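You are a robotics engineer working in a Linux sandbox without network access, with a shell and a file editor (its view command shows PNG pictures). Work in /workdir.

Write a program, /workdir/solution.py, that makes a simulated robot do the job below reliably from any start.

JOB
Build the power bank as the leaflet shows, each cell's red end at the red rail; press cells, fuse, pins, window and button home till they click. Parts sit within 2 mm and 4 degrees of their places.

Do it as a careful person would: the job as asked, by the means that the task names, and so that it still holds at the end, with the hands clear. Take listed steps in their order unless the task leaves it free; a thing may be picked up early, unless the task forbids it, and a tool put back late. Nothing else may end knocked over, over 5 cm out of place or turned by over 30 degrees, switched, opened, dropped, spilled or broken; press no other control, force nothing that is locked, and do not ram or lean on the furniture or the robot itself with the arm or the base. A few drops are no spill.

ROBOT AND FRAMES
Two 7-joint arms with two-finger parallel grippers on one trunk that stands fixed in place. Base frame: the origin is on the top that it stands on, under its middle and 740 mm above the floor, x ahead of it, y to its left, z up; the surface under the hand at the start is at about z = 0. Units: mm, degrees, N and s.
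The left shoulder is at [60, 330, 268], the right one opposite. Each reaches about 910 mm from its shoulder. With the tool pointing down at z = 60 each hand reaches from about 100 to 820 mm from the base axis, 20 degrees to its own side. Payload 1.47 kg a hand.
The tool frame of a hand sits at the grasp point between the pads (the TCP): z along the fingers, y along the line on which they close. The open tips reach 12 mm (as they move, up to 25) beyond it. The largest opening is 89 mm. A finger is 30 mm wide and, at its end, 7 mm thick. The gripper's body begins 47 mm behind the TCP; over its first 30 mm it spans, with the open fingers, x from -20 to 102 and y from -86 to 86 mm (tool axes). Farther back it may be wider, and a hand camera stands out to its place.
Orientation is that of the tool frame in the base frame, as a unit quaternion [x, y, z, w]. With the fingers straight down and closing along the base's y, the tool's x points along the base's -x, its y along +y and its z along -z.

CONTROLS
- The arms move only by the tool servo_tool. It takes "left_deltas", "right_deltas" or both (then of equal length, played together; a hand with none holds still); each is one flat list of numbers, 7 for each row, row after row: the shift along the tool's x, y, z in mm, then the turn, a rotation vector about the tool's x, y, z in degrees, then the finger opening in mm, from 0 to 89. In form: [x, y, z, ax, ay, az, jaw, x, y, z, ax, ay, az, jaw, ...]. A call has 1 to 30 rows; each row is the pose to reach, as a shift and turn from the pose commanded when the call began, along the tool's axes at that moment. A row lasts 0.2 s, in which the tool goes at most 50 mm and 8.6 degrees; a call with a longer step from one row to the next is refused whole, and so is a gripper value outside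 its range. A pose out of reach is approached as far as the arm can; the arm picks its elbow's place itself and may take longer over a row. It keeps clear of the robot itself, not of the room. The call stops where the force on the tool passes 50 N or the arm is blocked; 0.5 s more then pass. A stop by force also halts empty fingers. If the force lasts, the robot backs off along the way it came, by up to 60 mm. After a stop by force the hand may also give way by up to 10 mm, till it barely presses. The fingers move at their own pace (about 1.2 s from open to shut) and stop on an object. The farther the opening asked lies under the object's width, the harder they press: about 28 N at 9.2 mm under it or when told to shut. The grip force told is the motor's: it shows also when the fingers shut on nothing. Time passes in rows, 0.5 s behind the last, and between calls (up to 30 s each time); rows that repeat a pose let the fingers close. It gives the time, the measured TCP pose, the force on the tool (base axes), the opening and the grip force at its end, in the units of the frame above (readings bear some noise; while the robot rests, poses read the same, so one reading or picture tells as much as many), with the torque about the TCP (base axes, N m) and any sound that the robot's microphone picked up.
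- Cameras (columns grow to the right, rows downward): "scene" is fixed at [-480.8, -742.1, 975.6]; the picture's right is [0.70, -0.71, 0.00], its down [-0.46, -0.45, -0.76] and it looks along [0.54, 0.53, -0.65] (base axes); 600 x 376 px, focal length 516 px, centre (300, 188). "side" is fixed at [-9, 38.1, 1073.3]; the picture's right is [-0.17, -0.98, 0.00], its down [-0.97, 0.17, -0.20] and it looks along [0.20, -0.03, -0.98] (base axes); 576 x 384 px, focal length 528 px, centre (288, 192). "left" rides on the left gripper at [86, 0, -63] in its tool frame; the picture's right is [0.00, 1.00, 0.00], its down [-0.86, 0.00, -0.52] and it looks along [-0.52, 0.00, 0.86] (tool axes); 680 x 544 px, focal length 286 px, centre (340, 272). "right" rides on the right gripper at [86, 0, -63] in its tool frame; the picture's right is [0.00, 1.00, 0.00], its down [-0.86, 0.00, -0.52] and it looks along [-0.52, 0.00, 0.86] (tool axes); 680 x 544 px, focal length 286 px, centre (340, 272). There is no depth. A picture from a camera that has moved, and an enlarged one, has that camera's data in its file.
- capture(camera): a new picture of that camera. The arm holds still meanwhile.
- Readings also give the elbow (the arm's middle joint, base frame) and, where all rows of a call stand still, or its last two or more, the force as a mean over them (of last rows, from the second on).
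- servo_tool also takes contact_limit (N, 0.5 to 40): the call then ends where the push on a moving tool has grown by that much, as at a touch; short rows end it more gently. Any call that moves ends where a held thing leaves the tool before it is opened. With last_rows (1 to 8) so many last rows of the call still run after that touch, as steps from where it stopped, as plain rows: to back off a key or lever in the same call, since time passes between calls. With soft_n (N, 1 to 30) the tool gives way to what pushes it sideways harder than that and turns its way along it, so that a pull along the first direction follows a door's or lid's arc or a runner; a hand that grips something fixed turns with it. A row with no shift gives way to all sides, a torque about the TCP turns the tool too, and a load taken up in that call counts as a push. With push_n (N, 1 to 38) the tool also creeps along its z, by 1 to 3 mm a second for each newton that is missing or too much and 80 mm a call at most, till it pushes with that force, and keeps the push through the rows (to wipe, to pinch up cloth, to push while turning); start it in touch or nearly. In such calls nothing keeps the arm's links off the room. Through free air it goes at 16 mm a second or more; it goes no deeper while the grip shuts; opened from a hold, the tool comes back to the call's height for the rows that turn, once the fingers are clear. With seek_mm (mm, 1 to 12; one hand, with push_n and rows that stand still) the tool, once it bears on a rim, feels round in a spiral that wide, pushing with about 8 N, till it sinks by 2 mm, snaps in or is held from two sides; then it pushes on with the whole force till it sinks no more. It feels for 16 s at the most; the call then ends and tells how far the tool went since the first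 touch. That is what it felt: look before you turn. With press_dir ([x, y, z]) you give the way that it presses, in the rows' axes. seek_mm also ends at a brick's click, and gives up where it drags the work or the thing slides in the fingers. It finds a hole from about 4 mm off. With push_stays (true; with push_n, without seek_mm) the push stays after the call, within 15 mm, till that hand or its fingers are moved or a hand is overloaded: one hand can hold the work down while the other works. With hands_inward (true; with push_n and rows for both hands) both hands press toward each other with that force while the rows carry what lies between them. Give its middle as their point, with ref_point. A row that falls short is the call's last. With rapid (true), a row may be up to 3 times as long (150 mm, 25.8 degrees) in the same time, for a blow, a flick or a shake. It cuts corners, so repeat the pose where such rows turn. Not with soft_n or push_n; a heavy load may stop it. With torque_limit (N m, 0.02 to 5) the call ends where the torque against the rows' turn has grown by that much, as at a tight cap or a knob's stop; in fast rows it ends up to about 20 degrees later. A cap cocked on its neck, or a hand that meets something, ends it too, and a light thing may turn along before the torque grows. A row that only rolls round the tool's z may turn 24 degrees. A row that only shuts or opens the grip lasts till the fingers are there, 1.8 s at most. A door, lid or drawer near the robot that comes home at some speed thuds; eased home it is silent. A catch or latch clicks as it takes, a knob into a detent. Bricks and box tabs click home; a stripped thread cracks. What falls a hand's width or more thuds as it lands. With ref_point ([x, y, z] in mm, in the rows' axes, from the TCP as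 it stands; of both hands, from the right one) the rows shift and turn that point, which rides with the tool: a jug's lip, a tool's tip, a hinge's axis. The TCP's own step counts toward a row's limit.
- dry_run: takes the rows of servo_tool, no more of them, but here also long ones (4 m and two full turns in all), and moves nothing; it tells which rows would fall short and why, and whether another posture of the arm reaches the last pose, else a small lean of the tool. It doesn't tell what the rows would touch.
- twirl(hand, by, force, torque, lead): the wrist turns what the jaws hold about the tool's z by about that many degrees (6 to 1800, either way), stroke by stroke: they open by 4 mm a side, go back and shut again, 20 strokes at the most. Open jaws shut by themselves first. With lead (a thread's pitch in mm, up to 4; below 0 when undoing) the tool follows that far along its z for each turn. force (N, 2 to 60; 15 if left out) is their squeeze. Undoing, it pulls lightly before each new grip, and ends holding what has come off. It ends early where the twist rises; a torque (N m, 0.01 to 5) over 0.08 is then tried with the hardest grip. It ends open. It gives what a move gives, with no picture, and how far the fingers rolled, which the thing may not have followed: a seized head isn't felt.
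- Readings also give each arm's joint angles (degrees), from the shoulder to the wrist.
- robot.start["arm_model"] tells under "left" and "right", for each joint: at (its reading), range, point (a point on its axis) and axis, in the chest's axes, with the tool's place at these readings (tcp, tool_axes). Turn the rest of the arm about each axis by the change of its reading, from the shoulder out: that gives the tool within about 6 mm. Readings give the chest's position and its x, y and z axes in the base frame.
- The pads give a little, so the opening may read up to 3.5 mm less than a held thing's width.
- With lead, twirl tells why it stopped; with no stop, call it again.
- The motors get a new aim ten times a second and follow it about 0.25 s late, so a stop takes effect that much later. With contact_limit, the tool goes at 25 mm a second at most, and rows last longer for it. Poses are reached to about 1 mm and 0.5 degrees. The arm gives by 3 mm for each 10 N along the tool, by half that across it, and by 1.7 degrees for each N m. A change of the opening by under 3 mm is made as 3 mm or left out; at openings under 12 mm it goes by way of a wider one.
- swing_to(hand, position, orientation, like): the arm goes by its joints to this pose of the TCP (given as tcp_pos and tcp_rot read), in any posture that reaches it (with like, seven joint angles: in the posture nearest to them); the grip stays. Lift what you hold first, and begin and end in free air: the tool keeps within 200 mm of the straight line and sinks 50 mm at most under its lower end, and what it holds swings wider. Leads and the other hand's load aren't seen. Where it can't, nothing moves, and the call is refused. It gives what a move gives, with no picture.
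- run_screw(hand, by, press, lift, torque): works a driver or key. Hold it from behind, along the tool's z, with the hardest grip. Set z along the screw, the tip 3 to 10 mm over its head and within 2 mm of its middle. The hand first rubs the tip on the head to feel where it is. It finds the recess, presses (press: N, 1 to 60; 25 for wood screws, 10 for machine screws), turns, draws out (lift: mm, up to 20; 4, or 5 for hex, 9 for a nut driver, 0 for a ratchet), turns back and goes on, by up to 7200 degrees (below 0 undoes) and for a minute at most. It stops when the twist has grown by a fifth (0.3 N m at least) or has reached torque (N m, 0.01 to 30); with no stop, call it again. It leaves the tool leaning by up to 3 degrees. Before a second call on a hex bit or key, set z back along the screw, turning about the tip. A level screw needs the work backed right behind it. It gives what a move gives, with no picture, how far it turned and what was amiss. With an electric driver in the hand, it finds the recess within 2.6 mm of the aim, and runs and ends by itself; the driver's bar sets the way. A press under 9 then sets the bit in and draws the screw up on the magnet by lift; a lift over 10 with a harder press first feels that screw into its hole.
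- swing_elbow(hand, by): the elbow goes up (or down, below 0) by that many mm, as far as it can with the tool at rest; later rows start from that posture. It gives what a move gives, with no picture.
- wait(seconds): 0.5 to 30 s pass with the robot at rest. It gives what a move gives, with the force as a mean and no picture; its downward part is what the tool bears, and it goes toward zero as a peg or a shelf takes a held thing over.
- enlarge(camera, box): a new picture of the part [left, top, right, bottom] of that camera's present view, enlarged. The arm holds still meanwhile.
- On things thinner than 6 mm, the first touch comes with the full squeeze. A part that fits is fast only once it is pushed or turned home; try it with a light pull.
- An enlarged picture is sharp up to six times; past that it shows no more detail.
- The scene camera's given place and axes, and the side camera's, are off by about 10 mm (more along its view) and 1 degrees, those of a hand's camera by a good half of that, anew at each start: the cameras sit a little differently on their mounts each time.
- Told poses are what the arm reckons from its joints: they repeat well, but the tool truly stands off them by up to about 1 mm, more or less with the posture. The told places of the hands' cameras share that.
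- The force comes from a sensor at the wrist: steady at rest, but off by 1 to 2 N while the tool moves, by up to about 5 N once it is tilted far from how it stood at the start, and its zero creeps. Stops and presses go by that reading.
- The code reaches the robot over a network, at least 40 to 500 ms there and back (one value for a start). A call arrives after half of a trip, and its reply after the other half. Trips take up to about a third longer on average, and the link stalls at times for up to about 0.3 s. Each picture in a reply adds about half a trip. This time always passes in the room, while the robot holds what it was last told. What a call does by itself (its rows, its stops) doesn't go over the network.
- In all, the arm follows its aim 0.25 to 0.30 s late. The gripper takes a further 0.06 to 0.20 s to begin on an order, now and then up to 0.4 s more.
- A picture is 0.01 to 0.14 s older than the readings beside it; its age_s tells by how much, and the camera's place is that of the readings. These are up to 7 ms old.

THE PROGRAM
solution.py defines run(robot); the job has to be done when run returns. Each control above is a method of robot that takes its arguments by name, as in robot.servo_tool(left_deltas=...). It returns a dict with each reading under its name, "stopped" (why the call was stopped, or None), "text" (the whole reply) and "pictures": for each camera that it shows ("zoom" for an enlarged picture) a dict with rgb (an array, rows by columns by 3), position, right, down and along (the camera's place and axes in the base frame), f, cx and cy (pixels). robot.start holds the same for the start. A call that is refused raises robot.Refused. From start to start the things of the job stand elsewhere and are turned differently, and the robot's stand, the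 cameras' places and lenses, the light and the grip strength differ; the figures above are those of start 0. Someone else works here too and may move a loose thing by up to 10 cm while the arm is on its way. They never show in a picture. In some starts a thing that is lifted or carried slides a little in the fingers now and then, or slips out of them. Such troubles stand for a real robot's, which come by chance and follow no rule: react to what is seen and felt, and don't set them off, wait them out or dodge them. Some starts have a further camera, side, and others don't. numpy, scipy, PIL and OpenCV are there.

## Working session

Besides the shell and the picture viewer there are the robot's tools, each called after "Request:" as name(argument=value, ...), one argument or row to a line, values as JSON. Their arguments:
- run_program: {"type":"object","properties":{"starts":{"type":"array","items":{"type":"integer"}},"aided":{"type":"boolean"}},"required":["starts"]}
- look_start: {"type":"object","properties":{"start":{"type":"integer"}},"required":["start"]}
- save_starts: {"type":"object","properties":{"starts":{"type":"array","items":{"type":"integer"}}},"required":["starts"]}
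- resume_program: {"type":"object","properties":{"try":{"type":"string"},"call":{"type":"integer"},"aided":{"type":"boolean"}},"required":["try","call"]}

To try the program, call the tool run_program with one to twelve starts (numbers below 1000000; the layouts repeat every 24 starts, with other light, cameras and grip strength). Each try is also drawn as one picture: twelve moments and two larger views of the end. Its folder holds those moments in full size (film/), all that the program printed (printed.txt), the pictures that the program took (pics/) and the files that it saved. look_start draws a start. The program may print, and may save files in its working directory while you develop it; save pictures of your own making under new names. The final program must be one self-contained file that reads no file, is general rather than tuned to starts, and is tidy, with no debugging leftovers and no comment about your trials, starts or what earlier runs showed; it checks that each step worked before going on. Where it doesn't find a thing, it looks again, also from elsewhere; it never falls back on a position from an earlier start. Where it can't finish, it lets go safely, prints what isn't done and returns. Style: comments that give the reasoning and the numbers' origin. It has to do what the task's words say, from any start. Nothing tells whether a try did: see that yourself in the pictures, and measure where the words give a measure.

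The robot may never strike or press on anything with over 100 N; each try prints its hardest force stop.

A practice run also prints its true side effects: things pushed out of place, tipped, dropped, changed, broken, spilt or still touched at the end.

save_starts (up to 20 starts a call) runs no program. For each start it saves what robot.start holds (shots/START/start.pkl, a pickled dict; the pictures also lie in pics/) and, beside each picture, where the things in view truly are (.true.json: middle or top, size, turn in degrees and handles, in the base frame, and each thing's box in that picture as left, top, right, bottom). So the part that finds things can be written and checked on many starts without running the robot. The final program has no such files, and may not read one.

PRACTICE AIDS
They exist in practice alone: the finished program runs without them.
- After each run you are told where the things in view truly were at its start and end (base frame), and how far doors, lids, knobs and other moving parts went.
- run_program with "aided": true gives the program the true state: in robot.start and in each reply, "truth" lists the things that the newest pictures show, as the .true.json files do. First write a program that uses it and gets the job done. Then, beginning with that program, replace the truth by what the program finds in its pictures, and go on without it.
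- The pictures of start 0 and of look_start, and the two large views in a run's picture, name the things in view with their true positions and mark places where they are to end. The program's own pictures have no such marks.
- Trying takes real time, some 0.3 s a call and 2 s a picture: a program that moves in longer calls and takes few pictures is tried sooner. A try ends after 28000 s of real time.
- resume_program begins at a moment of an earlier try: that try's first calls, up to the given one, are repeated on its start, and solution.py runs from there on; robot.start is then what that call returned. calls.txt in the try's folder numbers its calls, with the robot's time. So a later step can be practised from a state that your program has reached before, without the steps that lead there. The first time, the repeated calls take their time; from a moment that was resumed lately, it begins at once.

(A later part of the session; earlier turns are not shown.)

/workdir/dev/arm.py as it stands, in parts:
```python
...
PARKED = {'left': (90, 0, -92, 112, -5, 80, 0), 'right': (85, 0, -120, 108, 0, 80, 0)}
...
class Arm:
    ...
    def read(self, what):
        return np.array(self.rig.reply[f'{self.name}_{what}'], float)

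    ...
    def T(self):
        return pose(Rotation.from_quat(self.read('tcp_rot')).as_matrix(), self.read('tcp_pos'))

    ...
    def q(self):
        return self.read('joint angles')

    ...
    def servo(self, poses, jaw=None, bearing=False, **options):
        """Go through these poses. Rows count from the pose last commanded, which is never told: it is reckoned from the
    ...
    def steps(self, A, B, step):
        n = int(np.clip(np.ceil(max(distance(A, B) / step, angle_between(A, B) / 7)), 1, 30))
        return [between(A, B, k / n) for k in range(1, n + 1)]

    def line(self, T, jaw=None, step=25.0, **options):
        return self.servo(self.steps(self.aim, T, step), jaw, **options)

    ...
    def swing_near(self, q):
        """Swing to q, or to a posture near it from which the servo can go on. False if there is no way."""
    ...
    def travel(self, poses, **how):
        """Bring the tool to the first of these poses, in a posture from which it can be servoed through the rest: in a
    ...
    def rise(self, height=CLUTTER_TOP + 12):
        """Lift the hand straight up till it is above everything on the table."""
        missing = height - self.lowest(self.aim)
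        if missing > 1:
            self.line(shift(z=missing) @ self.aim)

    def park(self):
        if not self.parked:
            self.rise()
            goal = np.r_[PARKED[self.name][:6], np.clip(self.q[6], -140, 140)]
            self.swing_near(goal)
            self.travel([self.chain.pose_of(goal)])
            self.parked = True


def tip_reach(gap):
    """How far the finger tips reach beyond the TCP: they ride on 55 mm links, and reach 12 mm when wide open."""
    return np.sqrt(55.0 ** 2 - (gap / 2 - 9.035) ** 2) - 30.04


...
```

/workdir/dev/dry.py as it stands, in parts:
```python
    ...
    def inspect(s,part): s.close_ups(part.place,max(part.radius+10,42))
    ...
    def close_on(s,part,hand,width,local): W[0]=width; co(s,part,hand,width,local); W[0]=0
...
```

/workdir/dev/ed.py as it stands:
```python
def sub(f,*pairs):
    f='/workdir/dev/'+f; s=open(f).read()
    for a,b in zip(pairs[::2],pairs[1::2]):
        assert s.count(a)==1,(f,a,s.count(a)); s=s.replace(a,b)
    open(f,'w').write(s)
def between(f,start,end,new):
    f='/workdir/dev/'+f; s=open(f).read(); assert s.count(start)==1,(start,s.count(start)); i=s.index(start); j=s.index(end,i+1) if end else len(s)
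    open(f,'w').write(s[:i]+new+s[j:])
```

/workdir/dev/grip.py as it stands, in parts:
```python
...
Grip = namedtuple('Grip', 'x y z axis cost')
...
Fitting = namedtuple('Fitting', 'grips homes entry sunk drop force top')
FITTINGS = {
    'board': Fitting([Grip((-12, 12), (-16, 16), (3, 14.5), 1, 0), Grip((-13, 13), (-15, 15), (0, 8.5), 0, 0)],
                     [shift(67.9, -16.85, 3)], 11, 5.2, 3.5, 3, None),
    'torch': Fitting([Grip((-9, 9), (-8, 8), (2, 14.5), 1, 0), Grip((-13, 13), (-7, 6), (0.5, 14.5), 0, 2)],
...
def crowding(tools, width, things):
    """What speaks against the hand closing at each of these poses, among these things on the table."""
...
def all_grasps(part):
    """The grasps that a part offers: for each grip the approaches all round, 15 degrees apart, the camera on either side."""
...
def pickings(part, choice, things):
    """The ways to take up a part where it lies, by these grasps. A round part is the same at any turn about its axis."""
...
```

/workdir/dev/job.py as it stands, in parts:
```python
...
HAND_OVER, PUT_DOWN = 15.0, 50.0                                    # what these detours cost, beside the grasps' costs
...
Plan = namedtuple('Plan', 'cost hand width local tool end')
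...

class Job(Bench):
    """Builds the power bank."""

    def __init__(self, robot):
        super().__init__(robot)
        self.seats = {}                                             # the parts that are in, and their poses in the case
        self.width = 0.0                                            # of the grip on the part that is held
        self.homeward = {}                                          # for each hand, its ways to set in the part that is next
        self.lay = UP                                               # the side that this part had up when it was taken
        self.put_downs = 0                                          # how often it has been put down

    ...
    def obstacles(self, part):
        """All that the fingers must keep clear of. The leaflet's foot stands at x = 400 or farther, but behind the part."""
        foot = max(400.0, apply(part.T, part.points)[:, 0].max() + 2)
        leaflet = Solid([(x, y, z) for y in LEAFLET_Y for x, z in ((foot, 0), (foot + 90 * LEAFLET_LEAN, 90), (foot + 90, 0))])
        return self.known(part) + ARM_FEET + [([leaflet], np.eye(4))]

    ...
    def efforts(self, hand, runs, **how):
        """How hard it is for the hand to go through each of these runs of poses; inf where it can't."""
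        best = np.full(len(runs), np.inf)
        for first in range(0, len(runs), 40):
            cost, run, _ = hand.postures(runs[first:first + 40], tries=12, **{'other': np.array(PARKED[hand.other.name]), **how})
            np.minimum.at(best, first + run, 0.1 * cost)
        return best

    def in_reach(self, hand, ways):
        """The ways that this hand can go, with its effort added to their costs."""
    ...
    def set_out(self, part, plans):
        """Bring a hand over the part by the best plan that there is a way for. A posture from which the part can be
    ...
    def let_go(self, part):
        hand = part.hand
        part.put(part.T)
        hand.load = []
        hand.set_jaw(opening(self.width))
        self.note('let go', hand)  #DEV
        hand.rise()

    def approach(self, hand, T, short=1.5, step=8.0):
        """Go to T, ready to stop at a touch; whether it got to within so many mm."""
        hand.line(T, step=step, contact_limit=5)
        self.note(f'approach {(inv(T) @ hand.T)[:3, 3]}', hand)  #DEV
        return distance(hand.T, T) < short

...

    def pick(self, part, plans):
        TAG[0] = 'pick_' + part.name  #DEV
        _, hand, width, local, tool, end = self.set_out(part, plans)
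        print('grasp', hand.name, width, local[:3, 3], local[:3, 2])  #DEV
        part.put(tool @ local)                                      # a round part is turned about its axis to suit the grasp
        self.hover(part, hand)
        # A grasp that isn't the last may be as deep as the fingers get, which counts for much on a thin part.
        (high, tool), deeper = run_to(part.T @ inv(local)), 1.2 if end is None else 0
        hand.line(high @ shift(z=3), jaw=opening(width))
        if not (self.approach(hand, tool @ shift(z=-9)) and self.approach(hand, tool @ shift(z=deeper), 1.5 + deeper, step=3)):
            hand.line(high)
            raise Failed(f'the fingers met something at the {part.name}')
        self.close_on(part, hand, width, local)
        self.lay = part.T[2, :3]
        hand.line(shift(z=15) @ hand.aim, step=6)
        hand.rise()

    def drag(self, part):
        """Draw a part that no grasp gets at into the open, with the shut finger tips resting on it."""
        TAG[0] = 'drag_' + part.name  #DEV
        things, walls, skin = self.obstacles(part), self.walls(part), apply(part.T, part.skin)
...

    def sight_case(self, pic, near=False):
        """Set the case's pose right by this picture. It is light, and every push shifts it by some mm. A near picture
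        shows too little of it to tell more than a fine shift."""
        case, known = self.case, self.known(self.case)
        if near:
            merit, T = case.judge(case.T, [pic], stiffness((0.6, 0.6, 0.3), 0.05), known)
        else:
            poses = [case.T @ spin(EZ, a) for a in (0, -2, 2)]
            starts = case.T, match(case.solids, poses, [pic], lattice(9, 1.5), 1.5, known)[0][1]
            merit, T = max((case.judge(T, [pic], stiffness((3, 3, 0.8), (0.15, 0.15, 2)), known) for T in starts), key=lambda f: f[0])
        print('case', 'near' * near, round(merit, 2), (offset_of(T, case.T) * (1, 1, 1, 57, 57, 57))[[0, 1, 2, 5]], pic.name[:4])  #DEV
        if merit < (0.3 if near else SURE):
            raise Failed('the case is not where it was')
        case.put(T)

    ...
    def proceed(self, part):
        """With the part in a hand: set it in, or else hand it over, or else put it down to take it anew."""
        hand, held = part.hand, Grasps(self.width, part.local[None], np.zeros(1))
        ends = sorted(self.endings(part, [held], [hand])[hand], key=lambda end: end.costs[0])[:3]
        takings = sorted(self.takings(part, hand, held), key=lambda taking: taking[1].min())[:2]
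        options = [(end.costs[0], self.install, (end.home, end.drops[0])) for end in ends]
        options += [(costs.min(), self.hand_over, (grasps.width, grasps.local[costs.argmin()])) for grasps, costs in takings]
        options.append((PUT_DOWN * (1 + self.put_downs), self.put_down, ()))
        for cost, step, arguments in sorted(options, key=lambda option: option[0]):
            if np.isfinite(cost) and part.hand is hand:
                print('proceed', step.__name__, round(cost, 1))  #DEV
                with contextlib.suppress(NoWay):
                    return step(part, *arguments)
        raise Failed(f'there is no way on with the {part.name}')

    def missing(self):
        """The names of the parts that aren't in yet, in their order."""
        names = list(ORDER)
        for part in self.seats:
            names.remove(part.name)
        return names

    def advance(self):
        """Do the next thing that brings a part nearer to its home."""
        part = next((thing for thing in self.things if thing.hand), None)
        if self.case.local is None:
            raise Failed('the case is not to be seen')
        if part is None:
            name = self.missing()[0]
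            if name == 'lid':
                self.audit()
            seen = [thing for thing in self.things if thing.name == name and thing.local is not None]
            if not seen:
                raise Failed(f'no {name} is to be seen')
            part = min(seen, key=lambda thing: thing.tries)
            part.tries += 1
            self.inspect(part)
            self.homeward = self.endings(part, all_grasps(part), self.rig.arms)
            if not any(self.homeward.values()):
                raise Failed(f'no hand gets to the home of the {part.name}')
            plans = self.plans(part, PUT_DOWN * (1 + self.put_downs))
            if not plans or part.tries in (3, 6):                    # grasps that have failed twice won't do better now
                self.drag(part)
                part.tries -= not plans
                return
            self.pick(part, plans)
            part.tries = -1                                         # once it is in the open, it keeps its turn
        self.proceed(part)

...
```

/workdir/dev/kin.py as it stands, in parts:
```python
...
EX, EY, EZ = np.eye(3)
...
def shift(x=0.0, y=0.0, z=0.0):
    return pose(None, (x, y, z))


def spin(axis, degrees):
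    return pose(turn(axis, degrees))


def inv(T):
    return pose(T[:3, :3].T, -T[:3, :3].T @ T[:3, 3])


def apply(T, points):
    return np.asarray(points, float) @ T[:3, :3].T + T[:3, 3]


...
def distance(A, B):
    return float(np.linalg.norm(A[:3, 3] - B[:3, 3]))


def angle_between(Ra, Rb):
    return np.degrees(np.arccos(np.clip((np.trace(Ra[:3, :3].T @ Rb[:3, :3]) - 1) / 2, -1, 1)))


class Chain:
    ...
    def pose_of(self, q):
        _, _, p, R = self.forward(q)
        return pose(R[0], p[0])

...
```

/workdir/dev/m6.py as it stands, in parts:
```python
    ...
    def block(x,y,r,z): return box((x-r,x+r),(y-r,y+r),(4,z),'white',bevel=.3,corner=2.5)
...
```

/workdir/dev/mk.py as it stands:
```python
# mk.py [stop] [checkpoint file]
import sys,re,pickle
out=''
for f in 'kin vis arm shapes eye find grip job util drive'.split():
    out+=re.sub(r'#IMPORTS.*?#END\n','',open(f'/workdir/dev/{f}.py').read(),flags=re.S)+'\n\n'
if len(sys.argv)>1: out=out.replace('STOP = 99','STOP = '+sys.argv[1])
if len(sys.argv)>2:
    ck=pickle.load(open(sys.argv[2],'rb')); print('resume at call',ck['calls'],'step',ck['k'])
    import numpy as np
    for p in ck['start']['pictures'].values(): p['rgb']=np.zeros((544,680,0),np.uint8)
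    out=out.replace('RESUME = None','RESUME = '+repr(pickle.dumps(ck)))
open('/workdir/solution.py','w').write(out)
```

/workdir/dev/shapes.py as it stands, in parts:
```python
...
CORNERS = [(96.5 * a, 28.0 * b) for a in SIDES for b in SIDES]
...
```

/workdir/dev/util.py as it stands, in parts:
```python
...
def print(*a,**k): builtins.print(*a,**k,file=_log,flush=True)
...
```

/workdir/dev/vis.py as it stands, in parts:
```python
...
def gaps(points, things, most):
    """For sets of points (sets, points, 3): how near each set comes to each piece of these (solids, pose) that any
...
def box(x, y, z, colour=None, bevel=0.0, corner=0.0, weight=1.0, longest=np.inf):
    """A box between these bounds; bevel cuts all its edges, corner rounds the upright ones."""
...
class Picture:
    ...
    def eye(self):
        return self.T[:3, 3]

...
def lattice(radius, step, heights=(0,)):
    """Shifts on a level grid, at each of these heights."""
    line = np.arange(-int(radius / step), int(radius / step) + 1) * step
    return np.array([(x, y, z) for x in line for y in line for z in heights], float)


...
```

View /tmp/a.png

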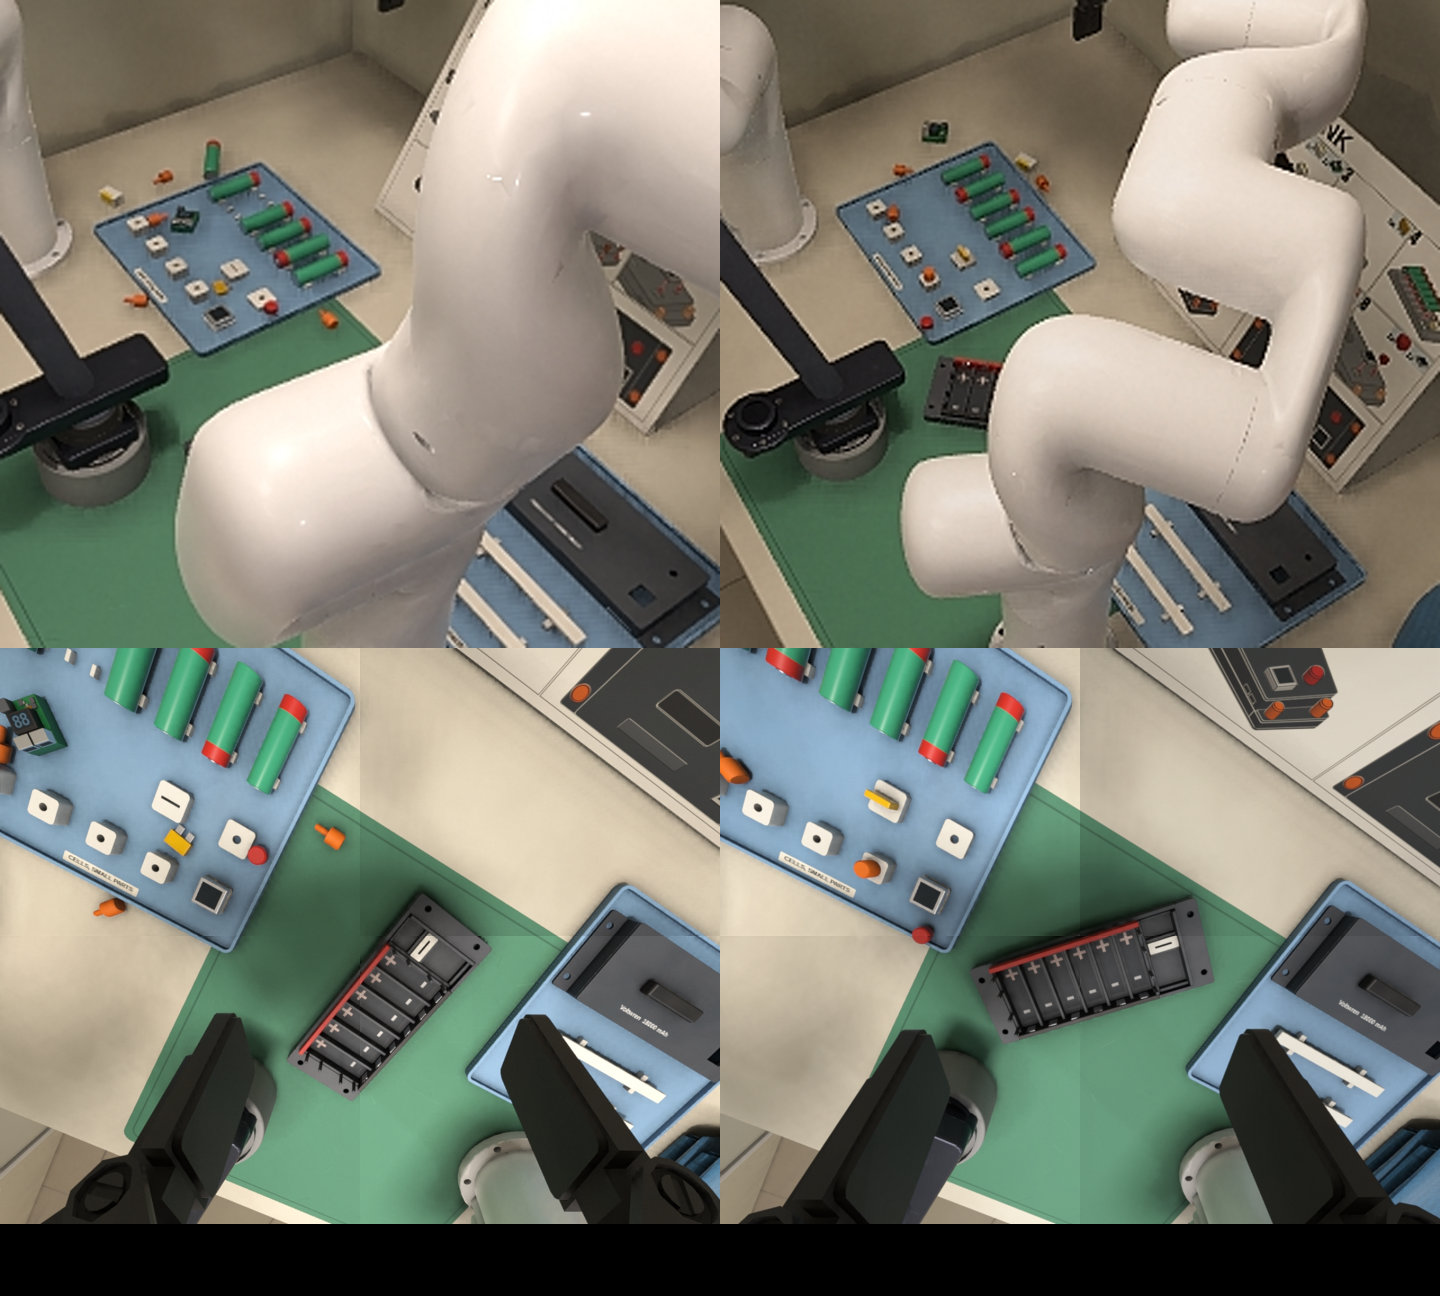

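```bash
cd /workdir/dev; export OMP_NUM_THREADS=1 OPENBLAS_NUM_THREADS=1; python3 - <<'E'
from ed import *
between('arm.py',"    def park(self):","def tip_reach",'''    def park(self):
        if not self.parked:
            self.rise()
            goal = np.r_[PARKED[self.name][:6], np.clip(self.q[6], -140, 140)]
            if not self.swing_near(goal):
                self.travel([self.chain.pose_of(goal)])
                self.swing_near(goal)
            if np.abs(self.q - goal).max() > 8: print('PARK OFF', self.name, self.q - goal)  #DEV
            self.parked = True


''')
sub('grip.py',"""FITTINGS = {
""","""FITTINGS = {
    'case': Fitting([Grip((-20, 20), (-41, 41), (0, 12), 1, 0)], [], 0, 0, 0, 0, None),
""")
sub('job.py',"""        self.close_on(part, hand, width, local)
        self.lay = part.T[2, :3]
        hand.line(shift(z=15) @ hand.aim, step=6)
        hand.rise()
""","""        self.close_on(part, hand, width, local)

    def pick(self, part, plans):
        self.take(part, plans)
        self.lay, hand = part.T[2, :3], part.hand
        hand.line(shift(z=15) @ hand.aim, step=6)
        hand.rise()
""","""    def pick(self, part, plans):
        TAG[0] = 'pick_' + part.name  #DEV
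        _, hand, width, local, tool, end = self.set_out(part, plans)
""","""    def take(self, part, plans):
        \"\"\"Close a hand on a lying part by one of these plans.\"\"\"
        TAG[0] = 'pick_' + part.name  #DEV
        _, hand, width, local, tool, end = self.set_out(part, plans)
""","""    def sight_case(self""",'''    def move_case(self):
        """Slide the case the least way to where a hand can come straight down on all its homes."""
        case, things = self.case, self.obstacles(self.case)
        self.inspect(case)
        rim = np.vstack([np.linspace(*ends, 50) for ends in box((-104, 104), (-41, 41), (3, 9)).ends])
        goals = [shift(*step) @ case.T @ spin(EZ, angle) for step in lattice(100, 10) for angle in (0, -12, 12, -24, 24)]
        costs = [max(cramped(T) + 20, 0) + 0.1 * distance(T, case.T) + 0.3 * angle_between(T, case.T) for T in goals]
        options = []
        for k in np.argsort(costs)[:250]:
            room = gaps(np.array([apply(between(case.T, goals[k], share), rim) for share in np.linspace(0, 1, 7)]), things, 20).min(axis=0)
            if room.min() > min(room[0], 2) - 0.5 and cramped(goals[k]) < cramped(case.T) - 5:
                options.append((costs[k] + 20 - room[-1], k))
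        picks = pickings(case, all_grasps(case), things)
        for _, k in sorted(options)[:6]:
            plans = []
            for hand in self.rig.arms:
                for pick in self.in_reach(hand, picks):
                    ends = goals[k] @ np.linalg.inv(pick.grasps.local)
                    sums = pick.costs + crowding(ends, pick.grasps.width, things)
                    i = sums.argmin()
                    cost = sums[i] + self.efforts(hand, [[pick.tools[i], ends[i]]], jaw=89)[0]
                    plans += [Plan(cost, hand, pick.grasps.width, pick.grasps.local[i], pick.tools[i], ends[i])] * bool(np.isfinite(cost))
            if plans:
                print('move case', round(cramped(case.T)), round(cramped(goals[k])), (goals[k] - case.T)[:3, 3], round(angle_between(goals[k], case.T)))  #DEV
                self.take(case, sorted(plans, key=lambda plan: plan.cost))
                hand, end = case.hand, goals[k] @ inv(case.local)
                try:
                    hand.servo([shift(z=1.5) @ T for T in hand.steps(hand.aim, end, 5)] + [end][:0], contact_limit=15)
                    self.approach(hand, shift(z=-1.5) @ hand.aim)
                finally:
                    self.let_go(case)
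                return self.inspect(case)

    def sight_case(self''',"""class Job(Bench):""",'''def cramped(T):
    """By how many mm the homes of a case at T are nearer to the mast's bar or an arm's foot than an upright hand allows."""
    spots = apply(inv(T), [(55, 0, 0), (60, 330, 0), (60, -330, 0)])[:, :2]
    return ((112, 125, 125) - np.linalg.norm(np.maximum(np.abs(spots) - CORNERS[-1], 0), axis=1)).max()


class Job(Bench):''',"""            name = self.missing()[0]
            if name == 'lid':
""","""            name = self.missing()[0]
            if cramped(self.case.T) > 0 and distance(self.case.T, self.tried_case) > 20:
                self.tried_case = self.case.T
                self.move_case()
            if name == 'lid':
""","""        self.width = 0.0  ""","""        self.tried_case = np.eye(4)                                 # where the case was at the last attempt to move it
        self.width = 0.0  ""","""        options.append((PUT_DOWN * (1 + self.put_downs), self.put_down, ()))
""","""        options.append((PUT_DOWN * (1 + self.put_downs), self.put_down, ()))
        if self.put_downs > 4: raise RuntimeError('put downs')  #DEV
""")
sub('job.py'," + [end][:0], contact_limit=15)",", contact_limit=15)")
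s=open('dry.py').read()
s=s.replace("+['N']*","+['C']*block.count('\\nmove case')+['P']*block.count('PARK OFF')+['N']*")
open('dry.py','w').write(s)
E
python3 mk.py; (python3 dry.py 18 15 8 1 6 4 10 17 16 0 3 19 23 5 7 9 11 12 13 14 20 21 22 2 > /tmp/dry.out 2>&1 &) ; sleep 400; cut -c1-300 /tmp/dry.out; grep -h "move case" /tmp/dry/*/log.txt
```

```text
18 boa:l8r19C tor:r27 fus:r79r45ph cel:l20 cel:l19 cel:l17 cel:l16 cel:l20 cel:l20 pad:l14 pad:l21 lid:l9 pin:r49h pin:r42h pin:r50h pin:r48h win:r24 but:l11 end:   swings 154 t 81 
15 boa:l6l22C tor:l30 fus:r46h cel:r19 cel:l17 cel:l19 cel:l19 cel:l18 cel:l19 pad:l22 pad:l14 lid:l9 pin:l82l42ph pin:r9 pin:r83l43ph pin:r70r36ph win:r38 but:r11 end:   swings 144 t 100 
8 boa:l8r19C tor:r35 fus:r115r48phDD cel:l17 cel:l18 cel:l18 cel:r20 cel:r20 cel:l19 pad:l14 pad:l22 lid:l9 pin:l49h pin:r68l35ph pin:l65r36ph pin:l65l36ph win:l32 but:l5 end:   swings 144 t 121 
1 boa:l5r72l15pC tor:r26 fus:r58h cel:l17 cel:l20 cel:l18 cel:l19 cel:l18 cel:l18 pad:l14 pad:l22 lid:l9 pin:r71r35ph pin:l92r43ph pin:r56h pin:r46h win:r38 but:l10 end:   swings 155 t 111 
4 boa:l20 tor:r20 fus:r49hD cel:r23 cel:r22 cel:l16 cel:l16 cel:r24N cel:l17 pad:l14 pad:l21 lid:l9 pin:l71r43ph pin:r63h pin:r49h pin:l47h win:r36 but:l6 end:   swings 185 t 97 
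6 boa:l10r30C tor:l22 fus:l83r44ph cel:l21 cel:l21 cel:l18 cel:l20 cel:l18 cel:l16 pad:l22 pad:l14 lid:l9 pin:r9 pin:l109l43ph pin:r53r35phDN pin:r112r43ph win:r38 but:l85r46ph end:   swings 146 t 130 
move case 16 -25 [60.  0.  0.] 0
move case 36 -20 [ 50. -30.   0.] 0
move case 63 -19 [ 80. -20.   0.] 0
move case 30 -27 [70.  0.  0.] 0
move case 61 -22 [ 80. -40.   0.] 0
move case 16 -24 [ 40. -10.   0.] 0
move case 54 -24 [60.  0.  0.] 12
```

```bash
renice -n 19 $(pgrep -f dry.py) >/dev/null; free -m | head -2
```

```text
               total        used        free      shared  buff/cache   available
Mem:            3984         518        2891          13         812        3466bash: renice: command not found
```

Request:
run_program(
  starts=[18,13,3,6,16],
  aided=true,
)

```text
start 18: the program ran to its end; ended at 232 s after 133 calls; force stops 0; side effects: none; picture: runs/028_start18/film.png
truly, at the start (base frame, mm): power bank case middle [170.0, -85.0, 13.0], turned -7.0 degrees; socket board middle [236.0, 256.0, 12.0], turned -44.0 degrees; torch module middle [187.0, 347.0, 8.0], turned 105.0 degrees; cell pad middle [228.0, -312.0, 14.0], turned -90.0 degrees; cell pad middle [183.0, -312.0, 14.0], turned -90.0 degrees; power bank lid middle [310.0, -312.0, 18.0], turned -90.0 degrees; flat fuse middle [214.0, 135.0, 7.0], turned -101.0 degrees; round cell middle [313.0, 275.0, 14.0], turned -90.0 degrees; round cell middle [323.0, 344.0, 9.0], turned -34.0 degrees; round cell middle [313.0, 203.0, 14.0], turned -90.0 degrees; round cell middle [313.0, 167.0, 14.0], turned -90.0 degrees; round cell middle [313.0, 131.0, 14.0], turned 90.0 degrees; round cell middle [313.0, 95.0, 14.0], turned -90.0 degrees; corner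 pin middle [127.0, 169.0, 7.0], turned 50.0 degrees; corner pin middle [255.0, 347.0, 7.0], turned 105.0 degrees; corner pin middle [212.0, 275.0, 11.0], turned 91.0 degrees
truly, at the end (base frame, mm): power bank case middle [251.0, -125.0, 13.0], turned -7.0 degrees; socket board middle [232.0, 197.0, 12.0], turned -39.0 degrees; torch module middle [187.0, 347.0, 8.0], turned 105.0 degrees; cell pad middle [228.0, -312.0, 14.0], turned -90.0 degrees; cell pad middle [183.0, -312.0, 14.0], turned -90.0 degrees; power bank lid middle [310.0, -312.0, 18.0], turned -90.0 degrees; flat fuse middle [214.0, 135.0, 7.0], turned -101.0 degrees; round cell middle [313.0, 275.0, 14.0], turned -90.0 degrees; round cell middle [323.0, 344.0, 9.0], turned -34.0 degrees; round cell middle [313.0, 203.0, 14.0], turned -90.0 degrees; round cell middle [313.0, 167.0, 14.0], turned -90.0 degrees; round cell middle [313.0, 131.0, 14.0], turned 90.0 degrees; round cell middle [313.0, 95.0, 14.0], turned -90.0 degrees; corner pin middle [127.0, 169.0, 7.0], turned 50.0 degrees; corner pin middle [255.0, 347.0, 7.0], turned 105.0 degrees; corner pin middle [212.0, 275.0, 11.0], turned 91.0 degrees
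 raise Failed(f"the {self.name} arm was stopped: {reply['stopped']}")
<run_path>.Failed: the left arm was stopped: stopped (left hand): the arm was blocked; the commanded pose is now the measured one

start 13: the program ran to its end; ended at 2007 s after 1123 calls; force stops 0; side effects: none; picture: runs/028_start13/film.png
truly, at the start (base frame, mm): power bank case middle [213.0, -70.0, 13.0], turned -90.0 degrees; socket board middle [312.0, 279.0, 12.0], turned 71.0 degrees; torch module middle [182.0, 375.0, 8.0], turned 78.0 degrees; cell pad middle [229.0, -308.0, 14.0], turned -88.0 degrees; cell pad middle [184.0, -310.0, 14.0], turned -88.0 degrees; power bank lid middle [311.0, -305.0, 18.0], turned -88.0 degrees; flat fuse middle [214.0, 160.0, 7.0], turned 160.0 degrees; round cell middle [385.0, 359.0, 9.0], turned -14.0 degrees; round cell middle [313.0, 239.0, 14.0], turned 90.0 degrees; round cell middle [313.0, 203.0, 14.0], turned -90.0 degrees; round cell middle [313.0, 167.0, 14.0], turned -90.0 degrees; round cell middle [313.0, 131.0, 14.0], turned 90.0 degrees; round cell middle [313.0, 95.0, 14.0], turned -90.0 degrees; corner pin middle [130.0, 257.0, 7.0], turned -148.0 degrees; corner pin middle [285.0, 341.0, 7.0], turned -63.0 degrees; corner pin middle [224.0, 313.0, 10.0], turned 57.0 degrees
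truly, at the end (base frame, mm): power bank case middle [215.0, -67.0, 13.0], turned -89.0 degrees; socket board middle [199.0, -135.0, 11.0], turned -89.0 degrees; torch module middle [242.0, -134.0, 11.0], turned -89.0 degrees; cell pad middle [195.0, -52.0, 25.0], turned 91.0 degrees; cell pad middle [202.0, -322.0, 7.0], turned -88.0 degrees; power bank lid middle [311.0, -305.0, 18.0], turned -88.0 degrees; flat fuse middle [224.0, -135.0, 14.0], turned -89.0 degrees; round cell middle [214.0, 5.0, 13.0], turned -89.0 degrees; round cell middle [216.0, -106.0, 13.0], turned -89.0 degrees; round cell middle [216.0, -84.0, 13.0], turned -89.0 degrees; round cell middle [215.0, -62.0, 13.0], turned -89.0 degrees; round cell middle [214.0, -17.0, 12.0], turned -89.0 degrees; round cell middle [215.0, -39.0, 13.0], turned -89.0 degrees; corner pin middle [130.0, 257.0, 7.0], turned -148.0 degrees; corner pin middle [285.0, 341.0, 7.0], turned -63.0 degrees; corner pin middle [224.0, 313.0, 10.0], turned 54.0 degrees
solution.py:1347: RuntimeWarning: invalid value encountered in arccos
  print('inspect', part.name, round(merit, 2), place, apply(T, part.middle), 'tilt', np.degrees(np.arccos(T[2, 2])).round())  #DEV
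t, plans)
    ~~~~~~~~~^^^^^^^^^^^^^
  File "solution.py", line 1733, in take
    raise Failed(f'the fingers met something at the {part.name}')
<run_path>.Failed: the fingers met something at the pad

start 3: the program ran to its end; ended at 24 s after 14 calls; force stops 0; side effects: none; picture: runs/028_start3/film.png
truly, at the start (base frame, mm): power bank case middle [192.0, -67.0, 13.0], turned -105.0 degrees; socket board middle [238.0, 256.0, 12.0], turned 39.0 degrees; torch module middle [178.0, 352.0, 8.0], turned 17.0 degrees; cell pad middle [228.0, -312.0, 14.0], turned -90.0 degrees; cell pad middle [183.0, -312.0, 14.0], turned -90.0 degrees; power bank lid middle [310.0, -312.0, 18.0], turned -90.0 degrees; flat fuse middle [291.0, -34.0, 3.0], turned -92.0 degrees; round cell middle [387.0, 363.0, 9.0], turned -37.0 degrees; round cell middle [275.0, 398.0, 9.0], turned 4.0 degrees; round cell middle [313.0, 203.0, 14.0], turned -90.0 degrees; round cell middle [313.0, 167.0, 14.0], turned -90.0 degrees; round cell middle [313.0, 131.0, 14.0], turned 90.0 degrees; round cell middle [313.0, 95.0, 14.0], turned -90.0 degrees; corner pin middle [227.0, 318.0, 7.0], turned 89.0 degrees; corner pin middle [359.0, 245.0, 11.0], turned 173.0 degrees; corner pin middle [150.0, 297.0, 11.0], turned -52.0 degrees
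truly, at the end (base frame, mm): power bank case middle [192.0, -67.0, 13.0], turned -105.0 degrees; socket board middle [238.0, 256.0, 12.0], turned 39.0 degrees; torch module middle [178.0, 352.0, 8.0], turned 17.0 degrees; cell pad middle [228.0, -312.0, 14.0], turned -90.0 degrees; cell pad middle [183.0, -312.0, 14.0], turned -90.0 degrees; power bank lid middle [310.0, -312.0, 18.0], turned -90.0 degrees; flat fuse middle [291.0, -34.0, 3.0], turned -92.0 degrees; round cell middle [387.0, 363.0, 9.0], turned -37.0 degrees; round cell middle [275.0, 398.0, 9.0], turned 4.0 degrees; round cell middle [313.0, 203.0, 14.0], turned -90.0 degrees; round cell middle [313.0, 167.0, 14.0], turned -90.0 degrees; round cell middle [313.0, 131.0, 14.0], turned 90.0 degrees; round cell middle [313.0, 95.0, 14.0], turned -90.0 degrees; corner pin middle [227.0, 318.0, 7.0], turned 89.0 degrees; corner pin middle [359.0, 245.0, 11.0], turned 173.0 degrees; corner pin middle [150.0, 297.0, 11.0], turned -52.0 degrees
eply['stopped']}")
<run_path>.Failed: the left arm was stopped on its way: stopped in row 1 (left hand): the arm was blocked (forearm on something outside); the commanded pose is now the measured one

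start 6: the program ran to its end; ended at 26 s after 15 calls; force stops 0; side effects: none; picture: runs/028_start6/film.png
truly, at the start (base frame, mm): power bank case middle [179.0, -65.0, 13.0], turned 91.0 degrees; socket board middle [234.0, 407.0, 8.0], turned -142.0 degrees; torch module middle [384.0, 318.0, 9.0], turned -103.0 degrees; cell pad middle [228.0, -312.0, 14.0], turned -90.0 degrees; cell pad middle [183.0, -312.0, 14.0], turned -90.0 degrees; power bank lid middle [310.0, -312.0, 18.0], turned -90.0 degrees; flat fuse middle [266.0, 157.0, 7.0], turned -73.0 degrees; round cell middle [313.0, 275.0, 14.0], turned -90.0 degrees; round cell middle [308.0, 381.0, 9.0], turned -38.0 degrees; round cell middle [313.0, 203.0, 14.0], turned -90.0 degrees; round cell middle [313.0, 167.0, 14.0], turned -90.0 degrees; round cell middle [401.0, 144.0, 9.0], turned -171.0 degrees; round cell middle [313.0, 95.0, 14.0], turned -90.0 degrees; corner pin middle [203.0, 204.0, 11.0], turned 20.0 degrees; corner pin middle [160.0, 229.0, 11.0], turned -42.0 degrees; corner pin middle [186.0, 140.0, 18.0], turned -90.0 degrees
truly, at the end (base frame, mm): power bank case middle [179.0, -65.0, 13.0], turned 91.0 degrees; socket board middle [234.0, 407.0, 8.0], turned -142.0 degrees; torch module middle [384.0, 318.0, 9.0], turned -103.0 degrees; cell pad middle [228.0, -312.0, 14.0], turned -90.0 degrees; cell pad middle [183.0, -312.0, 14.0], turned -90.0 degrees; power bank lid middle [310.0, -312.0, 18.0], turned -90.0 degrees; flat fuse middle [266.0, 157.0, 7.0], turned -73.0 degrees; round cell middle [313.0, 275.0, 14.0], turned -90.0 degrees; round cell middle [308.0, 381.0, 9.0], turned -38.0 degrees; round cell middle [313.0, 203.0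, 14.0], turned -90.0 degrees; round cell middle [313.0, 167.0, 14.0], turned -90.0 degrees; round cell middle [401.0, 144.0, 9.0], turned -171.0 degrees; round cell middle [313.0, 95.0, 14.0], turned -90.0 degrees; corner pin middle [203.0, 204.0, 11.0], turned 20.0 degrees; corner pin middle [160.0, 229.0, 11.0], turned -42.0 degrees; corner pin middle [186.0, 140.0, 18.0], turned -90.0 degrees
eply['stopped']}")
<run_path>.Failed: the left arm was stopped on its way: stopped in row 1 (left hand): the arm was blocked (forearm on something outside); the commanded pose is now the measured one

start 16: the program ran to its end; ended at 2383 s after 1358 calls; force stops 0; side effects: none; picture: runs/028_start16/film.png
truly, at the start (base frame, mm): power bank case middle [221.0, -75.0, 13.0], turned -89.0 degrees; socket board middle [164.0, 326.0, 8.0], turned -91.0 degrees; torch module middle [153.0, 378.0, 8.0], turned -79.0 degrees; cell pad middle [228.0, -312.0, 14.0], turned -90.0 degrees; cell pad middle [183.0, -312.0, 14.0], turned -90.0 degrees; power bank lid middle [310.0, -312.0, 18.0], turned -90.0 degrees; flat fuse middle [145.0, 42.0, 3.0], turned 70.0 degrees; round cell middle [318.0, 395.0, 9.0], turned 65.0 degrees; round cell middle [313.0, 239.0, 14.0], turned 90.0 degrees; round cell middle [313.0, 203.0, 14.0], turned -90.0 degrees; round cell middle [313.0, 167.0, 14.0], turned -90.0 degrees; round cell middle [313.0, 131.0, 14.0], turned 90.0 degrees; round cell middle [313.0, 95.0, 14.0], turned -90.0 degrees; corner pin middle [377.0, 254.0, 10.0], turned -4.0 degrees; corner pin middle [384.0, 327.0, 7.0], turned 59.0 degrees; corner pin middle [204.0, 261.0, 11.0], turned 121.0 degrees
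truly, at the end (base frame, mm): power bank case middle [221.0, -75.0, 13.0], turned -89.0 degrees; socket board middle [164.0, 326.0, 8.0], turned -91.0 degrees; torch module middle [153.0, 378.0, 8.0], turned -79.0 degrees; cell pad middle [228.0, -312.0, 14.0], turned -90.0 degrees; cell pad middle [183.0, -312.0, 14.0], turned -90.0 degrees; power bank lid middle [310.0, -312.0, 18.0], turned -90.0 degrees; flat fuse middle [145.0, 42.0, 3.0], turned 70.0 degrees; round cell middle [318.0, 395.0, 9.0], turned 65.0 degrees; round cell middle [313.0, 239.0, 14.0], turned 90.0 degrees; round cell middle [313.0, 203.0, 14.0], turned -90.0 degrees; round cell middle [313.0, 167.0, 14.0], turned -90.0 degrees; round cell middle [313.0, 131.0, 14.0], turned 90.0 degrees; round cell middle [313.0, 95.0, 14.0], turned -90.0 degrees; corner pin middle [377.0, 254.0, 10.0], turned -4.0 degrees; corner pin middle [384.0, 327.0, 7.0], turned 59.0 degrees; corner pin middle [204.0, 261.0, 11.0], turned 121.0 degrees
ent call last):
  File "solution.py", line 2241, in run
    job.fit_next()
    ~~~~~~~~~~~~^^
  File "solution.py", line 2169, in fit_next
    raise Failed('no headway')
<run_path>.Failed: no headway
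```

```bash
cd /workdir/runs; cut -c1-260 /tmp/dry.out | tail -18; for n in 3 6; do echo "## $n"; cut -c1-200 028_start$n/log.txt | grep -v "^ *[~^]" | head -24; cat 028_start$n/calls.txt | tr '\n' ';'; done; echo; echo "## 18"; cut -c1-200 028_start18/log.txt | grep -v "^ *[~^]" | grep -v -E "^found|  not" | head -60
```

```text
10 boa:l5l17C tor:r41N fus:l58h cel:l22 cel:r25 cel:l19 cel:l18 cel:l18 cel:l17 pad:l14 pad:l21 lid:l9 pin:r67l7N! pin:r66r36ph pin:r68l35ph pin:r42h win:r27 but:r12 end:   swings 166 t 106 {'there is no way on with the pin'}
17 boa:l5r29CN tor:r23 fus:r62hD cel:l23N cel:l21 cel:l17 cel:l19 cel:l18 cel:r20 pad:l14 pad:l21 lid:l9 pin:l46h pin:r43h pin:r47h pin:r68l36ph win:l15 but:l66l46ph end:   swings 140 t 94 
16 boa:r29D tor:l68l15p fus:l99r49ph cel:l16 cel:l18 cel:l15 cel:l17 cel:l16 cel:r26 pad:l22 pad:l14 lid:l9 pin:l78l44ph pin:l51h pin:r68r36ph pin:l43h win:l43 but:l13 end:   swings 129 t 170 
0 boa:l20r22C tor:r70l15p fus:l104l50ph cel:l20 cel:l17 cel:l17 cel:l17 cel:r21 cel:l17 pad:l22 pad:l14 lid:l9 pin:l10 pin:r48hDN pin:r88l39hN! pin:r88r52r36phDNN! win:N!  ['NoWay: no hand can get at the window'] swings 183 t 260 {'no hand can get at the pin',
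3 boa:r19 tor:r37N fus:r60h cel:l18 cel:r60r24p cel:l21 cel:l17 cel:l17 cel:l17 pad:l22 pad:l14 lid:l9 pin:r88l42ph pin:l105r43phD pin:r69r36ph pin:r74l36ph win:l40 but:l12 end:   swings 172 t 207 
19 boa:r60l15p tor:l38 fus:r100r50phD cel:r19 cel:l21 cel:l16 cel:l19 cel:l19 cel:l17 pad:l22 pad:l14 lid:l9 pin:r68r35ph pin:r69hNN pin:r90l43ph pin:l67l35ph win:l15 but:l12 end:   swings 154 t 165 
5 boa:l9l16C tor:r19 fus:r18 cel:l66 cel:r20 cel:l16 cel:l17 cel:l16 cel:l15 pad:l22 pad:l14 lid:l9 pin:r40h pin:l63l34ph pin:r49h pin:l71l34ph win:r27 but:l10 end:   swings 136 t 130 
23 boa:r21 tor:r21 fus:l76r44ph cel:r34 cel:l20 cel:l18 cel:l17 cel:l16 cel:l15 pad:l22 pad:l14 lid:l9N pin:r74r35ph pin:r41h pin:r51hD pin:l63r37phDDDDDDDD win:r40 but:r15 end:   swings 154 t 210 
7 boa:l9r36C tor:l18 fus:l78r45ph cel:r20 cel:r20 cel:l19 cel:l18 cel:l18 cel:l16 pad:l22 pad:l14 lid:l9 pin:r41h pin:r43h pin:l46h pin:l45h win:r25 but:l12 end:   swings 147 t 103 
9 boa:r19 tor:l20 fus:r18 cel:l21 cel:l17 cel:l17 cel:l16 cel:l18 cel:l16 pad:l14 pad:l22 lid:l9 pin:l56h pin:r74r35ph pin:l46h pin:r75r36phN win:l15 but:l12 end:   swings 128 t 115 
11 boa:l17 tor:r29 fus:r60h cel:r19 cel:l16 cel:l19 cel:r20 cel:l19 cel:l18 pad:l21 pad:l14 lid:l9 pin:r77l34ph pin:r76r34ph pin:r46h pin:l39h win:l31 but:l14 end:   swings 149 t 124 
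12 boa:l8l16C tor:r26 fus:l74r45ph cel:l16 cel:l28 cel:l21 cel:l16 cel:l15 cel:l18 pad:l14 pad:l21 lid:l9 pin:r67l34ph pin:r41h pin:r45h pin:l71l34ph win:l14 but:r64r46ph end:   swings 147 t 134 
13 boa:l19 tor:r63l20p fus:r76r45phD cel:l24 cel:l16 cel:l19 cel:l16 cel:l18 cel:l18 pad:l21 pad:l14 lid:l8 pin:r55h pin:l50h pin:l105r44ph pin:r47h win:l40 but:r15 end:   swings 145 t 113 
14 boa:l30 tor:r68l15p fus:r95r49ph cel:r22 cel:l16 cel:l16 cel:r20 cel:l17 cel:l19 pad:l14 pad:l20 lid:l9 pin:r48h pin:r83l34ph pin:l63h pin:r84r35ph win:l20 but:l6 end:   swings 179 t 122 
20 boa:l17 tor:r26 fus:r18 cel:l16 cel:l16 cel:l18 cel:l16 cel:l17 cel:l20 pad:l22 pad:l14 lid:l9 pin:r40h pin:l41h pin:l53h pin:r43h win:l15 but:r14 end:   swings 104 t 85 
21 boa:r68l16p tor:l18 fus:r90r50ph cel:r27 cel:l17 cel:l15 cel:l16 cel:l20 cel:l17 pad:l21 pad:l15 lid:l8 pin:r53h pin:r64l34ph pin:l72l35ph pin:r51h win:l23 but:r13 end:   swings 160 t 121 
22 boa:l7l18C tor:r63 fus:r79l52ph cel:l20 cel:l18 cel:l16 cel:l17 cel:l16 cel:l17 pad:l21 pad:l14 lid:l9 pin:l80l34ph pin:l41h pin:r51h pin:r57h win:l33 but:l5 end:   swings 121 t 104 
2 boa:r70l15pN tor:r24 fus:r58h cel:l26 cel:l18 cel:l19 cel:l15 cel:l16 cel:l19 pad:l14 pad:l19 lid:l9 pin:l46h pin:r10 pin:r80r43ph pin:r42h win:l15 but:l14 end:   swings 125 t 84 
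## 3
right mount [-6.79 -5.03 -0.14] [ 0.61  0.03 -0.46] slack [0. 0. 0.]
SWING OFF right [  85.    0. -120.  108.    0.   80.  135.] [-11.8   0.7  11.4   0.2   0.7  -0.1  -0.2]
PARK OFF right [-11.8   0.7  11.4   0.2   0.7  -0.1  -0.4]
   !! 14 servo_tool [] stopped in row 1 (left hand): the arm was blocked (forearm on something outside); the commanded pose is now the measured one
Traceback (most recent call last):
  File "solution.py", line 2238, in run
    job.calibrate(); job.survey()
  File "solution.py", line 1255, in calibrate
    hand.find_fingers()
  File "solution.py", line 1074, in find_fingers
    self.travel([pose(down(0, -38), BEFORE_WALL[self.name])])
  File "solution.py", line 866, in travel
    if self.swing_near(q) and self.glide(poses, **how):
  File "solution.py", line 842, in swing_near
    self.glide([self.chain.pose_of(out)])
  File "solution.py", line 833, in glide
    raise Failed(f"the {self.name} arm was stopped on its way: {self.rig.reply['stopped']}")
<run_path>.Failed: the left arm was stopped on its way: stopped in row 1 (left hand): the arm was blocked (forearm on something outside); the commanded pose is now the measured one

1 3.3 s swing_to;2 6.0 s swing_to;3 7.0 s servo_tool;4 10.0 s swing_to;5 14.4 s swing_to;6 15.3 s servo_tool;7 15.5 s capture;8 15.8 s enlarge;9 16.0 s enlarge;10 18.0 s servo_tool;11 18.2 s enlarge;12 20.9 s swing_to;13 22.1 s swing_to;14 24.0 s servo_tool;## 6
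SWING OFF left [  51.    3.  -55.  112.    1.  105. -149.] [-15.5  -1.1  16.1  -0.2  -0.4  -0.1   1. ]
right mount [-9.56  1.89 -1.45] [ 0.5  -0.71  0.09] slack [0. 0. 0.]
SWING OFF right [  85.    0. -120.  108.    0.   80.  125.] [-13.1  -0.2  13.1  -0.1   0.1   0.1  -0.1]
PARK OFF right [-13.1  -0.2  13.1  -0.1   0.1   0.1   0. ]
   !! 15 servo_tool [] stopped in row 1 (left hand): the arm was blocked (forearm on something outside); the commanded pose is now the measured one
Traceback (most recent call last):
  File "solution.py", line 2238, in run
    job.calibrate(); job.survey()
  File "solution.py", line 1255, in calibrate
    hand.find_fingers()
  File "solution.py", line 1074, in find_fingers
    self.travel([pose(down(0, -38), BEFORE_WALL[self.name])])
  File "solution.py", line 866, in travel
    if self.swing_near(q) and self.glide(poses, **how):
  File "solution.py", line 842, in swing_near
    self.glide([self.chain.pose_of(out)])
  File "solution.py", line 833, in glide
    raise Failed(f"the {self.name} arm was stopped on its way: {self.rig.reply['stopped']}")
<run_path>.Failed: the left arm was stopped on its way: stopped in row 1 (left hand): the arm was blocked (forearm on something outside); the commanded pose is now the measured one

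1 3.3 s servo_tool;2 5.3 s swing_to;3 7.3 s swing_to;4 8.4 s servo_tool;5 10.4 s swing_to;6 15.6 s swing_to;7 16.5 s servo_tool;8 16.8 s capture;9 17.2 s enlarge;10 17.5 s enlarge;11 19.7 s servo_tool;12 19.9 s enlarge;13 23.0 s swing_to;14 24.3 s swing_to;15 26.3 s servo_tool;
## 18
right mount [ 1.01  0.48 -4.2 ] [ 0.05 -0.17  0.37] slack [0. 0. 0.]
SWING OFF right [  85.    0. -120.  108.    0.   80.  140.] [-10.4  -0.3  10.7  -0.2  -0.5   0.3   0.5]
PARK OFF right [-10.4  -0.3  10.7  -0.2  -0.5   0.3   0.5]
left mount [-1.97 -5.56  3.61] [ 0.5  -0.05 -0.21] slack [0. 0. 0.]
right mount [ 1.11  0.14 -3.97] [-0.05 -0.01  0.35] slack [0.09 0.05 0.12]
SWING OFF right [  85.    0. -120.  108.    0.   80.  -19.] [-8.  -0.4  8.2 -0.3 -0.3  0.3  0.4]
PARK OFF right [-8.  -0.4  8.2 -0.3 -0.3  0.3  0.2]
left mount [-1.61 -5.55  4.21] [ 0.14 -0.05 -0.21] slack [0.1  0.05 0.14]
SWING OFF left [ 95.  -2. -78. 125.  -2.  84. 128.] [-28.6   1.3  28.8  -0.4   1.3  -0.3  -0.6]
==== 0 board call 85 clock 116 real 117 cpu 33 rss 260
settle case 2 [np.float64(0.82), np.float64(0.87), np.float64(0.87), np.float64(0.87)]
inspect case 0.87 [170.23 -85.48  12.79] [170.49 -85.72  12.53] tilt 0.0
move case 60 -23 [ 80. -40.   0.] 0
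plan [(7.8, 'left', 82.0, 10), (9.7, 'left', 82.0, 10), (11.8, 'left', 82.0, 10), (11.8, 'left', 82.0, 2), (12.3, 'right', 82.0, 10)] picks 18 {}
grasp left 82.0 [ 0.    0.   17.52] [ 0. -0. -1.]
hover case 0.87 [-0.38 -0.37  0.19 -0.09  0.13 -0.09] lean 0.0 p024
approach [-0.19 -0.23  0.44] #95 163.8 left [170.0, -85.8, 26.3] F [-0.2, -0.5, 0.0] gap 88.9 0.1 
approach [ 0.01 -0.37 -0.56] #96 165.0 left [170.2, -85.7, 18.3] F [0.0, -0.4, 0.0] gap 88.9 0.1 
closed #97 166.9 left [170.0, -85.7, 17.8] F [-0.2, -0.3, 0.0] gap 82.1 27.2 
approach [0.1  0.14 0.3 ] #99 172.0 left [250.8, -125.9, 17.9] F [0.1, -0.4, -1.5] gap 82.1 27.9 
let go #100 173.2 left [250.8, -125.9, 18.0] F [-0.1, -0.4, -0.3] gap 88.4 0.0 
settle case 2 [np.float64(0.85), np.float64(0.91), np.float64(0.91), np.float64(0.91)]
inspect case 0.91 [ 250.77 -125.92   12.33] [ 250.44 -126.16   12.55] tilt 0.0
settle board 2 [np.float64(0.71), np.float64(0.71), np.float64(0.75), np.float64(0.75), np.float64(0.75)]
inspect board 0.75 [235.43 256.23   8.94] [236.17 255.18  11.13] tilt 0.0
plan [(19.0, 'right', 32.0, 10), (21.0, 'right', 32.0, 10), (21.7, 'right', 32.0, 10), (23.0, 'right', 32.0, 2), (23.4, 'right', 32.0, 10)] picks 26 {'left': 11, 'right': 11}
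SWING OFF left [ 54.   1. -53. 135.  10.  85. -10.] [-15.9  -0.7  16.    0.5   0.2  -0.6   0. ]
grasp right 32.0 [-3.    0.   33.82] [ 0. -0. -1.]
hover board 0.8 [-0.61  1.71  0.58  0.07 -0.06  0.06] lean 0.0 p029
approach [0.33 0.15 0.08] #120 214.5 right [237.8, 254.4, 46.9] F [-0.5, -0.1, 0.3] gap 38.1 0.0 
approach [-0.09  0.31  0.68] #121 215.7 right [237.4, 254.6, 37.3] F [-0.3, -0.3, 0.1] gap 38.1 0.1 
closed #122 217.1 right [237.5, 254.7, 37.5] F [-0.2, -0.3, 0.1] gap 0.0 22.7 
FAILED the right hand missed the board
   !! 133 swing_to [] stopped (left hand): the arm was blocked; the commanded pose is now the measured one
SWING OFF left [ 100.   10.  -56.  118.   25.   78. -147.] [-21.3 -17.6 -16.8  -4.2 -36.1   1.8 142.9]
Traceback (most recent call last):
  File "solution.py", line 2158, in fit_next
    self.advance()
  File "solution.py", line 2139, in advance
    self.pick(part, plans)
  File "solution.py", line 1737, in pick
    self.take(part, plans)
  File "solution.py", line 1734, in take
    self.close_on(part, hand, width, local)
  File "solution.py", line 1692, in close_on
    raise Failed(f'the {hand.name} hand missed the {part.name}')
<run_path>.Failed: the right hand missed the board

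During handling of the above exception, another exception occurred:

Traceback (most recent call last):
  File "solution.py", line 2241, in run
    job.fit_next()
  File "solution.py", line 2166, in fit_next
    self.recover(failures - 1)
  File "solution.py", line 2151, in recover
    self.survey(min(20 * failures, 50))
  File "solution.py", line 1297, in survey
    pics.append(self.overlook(hand, spot, stray))
  File "solution.py", line 1246, in overlook
```

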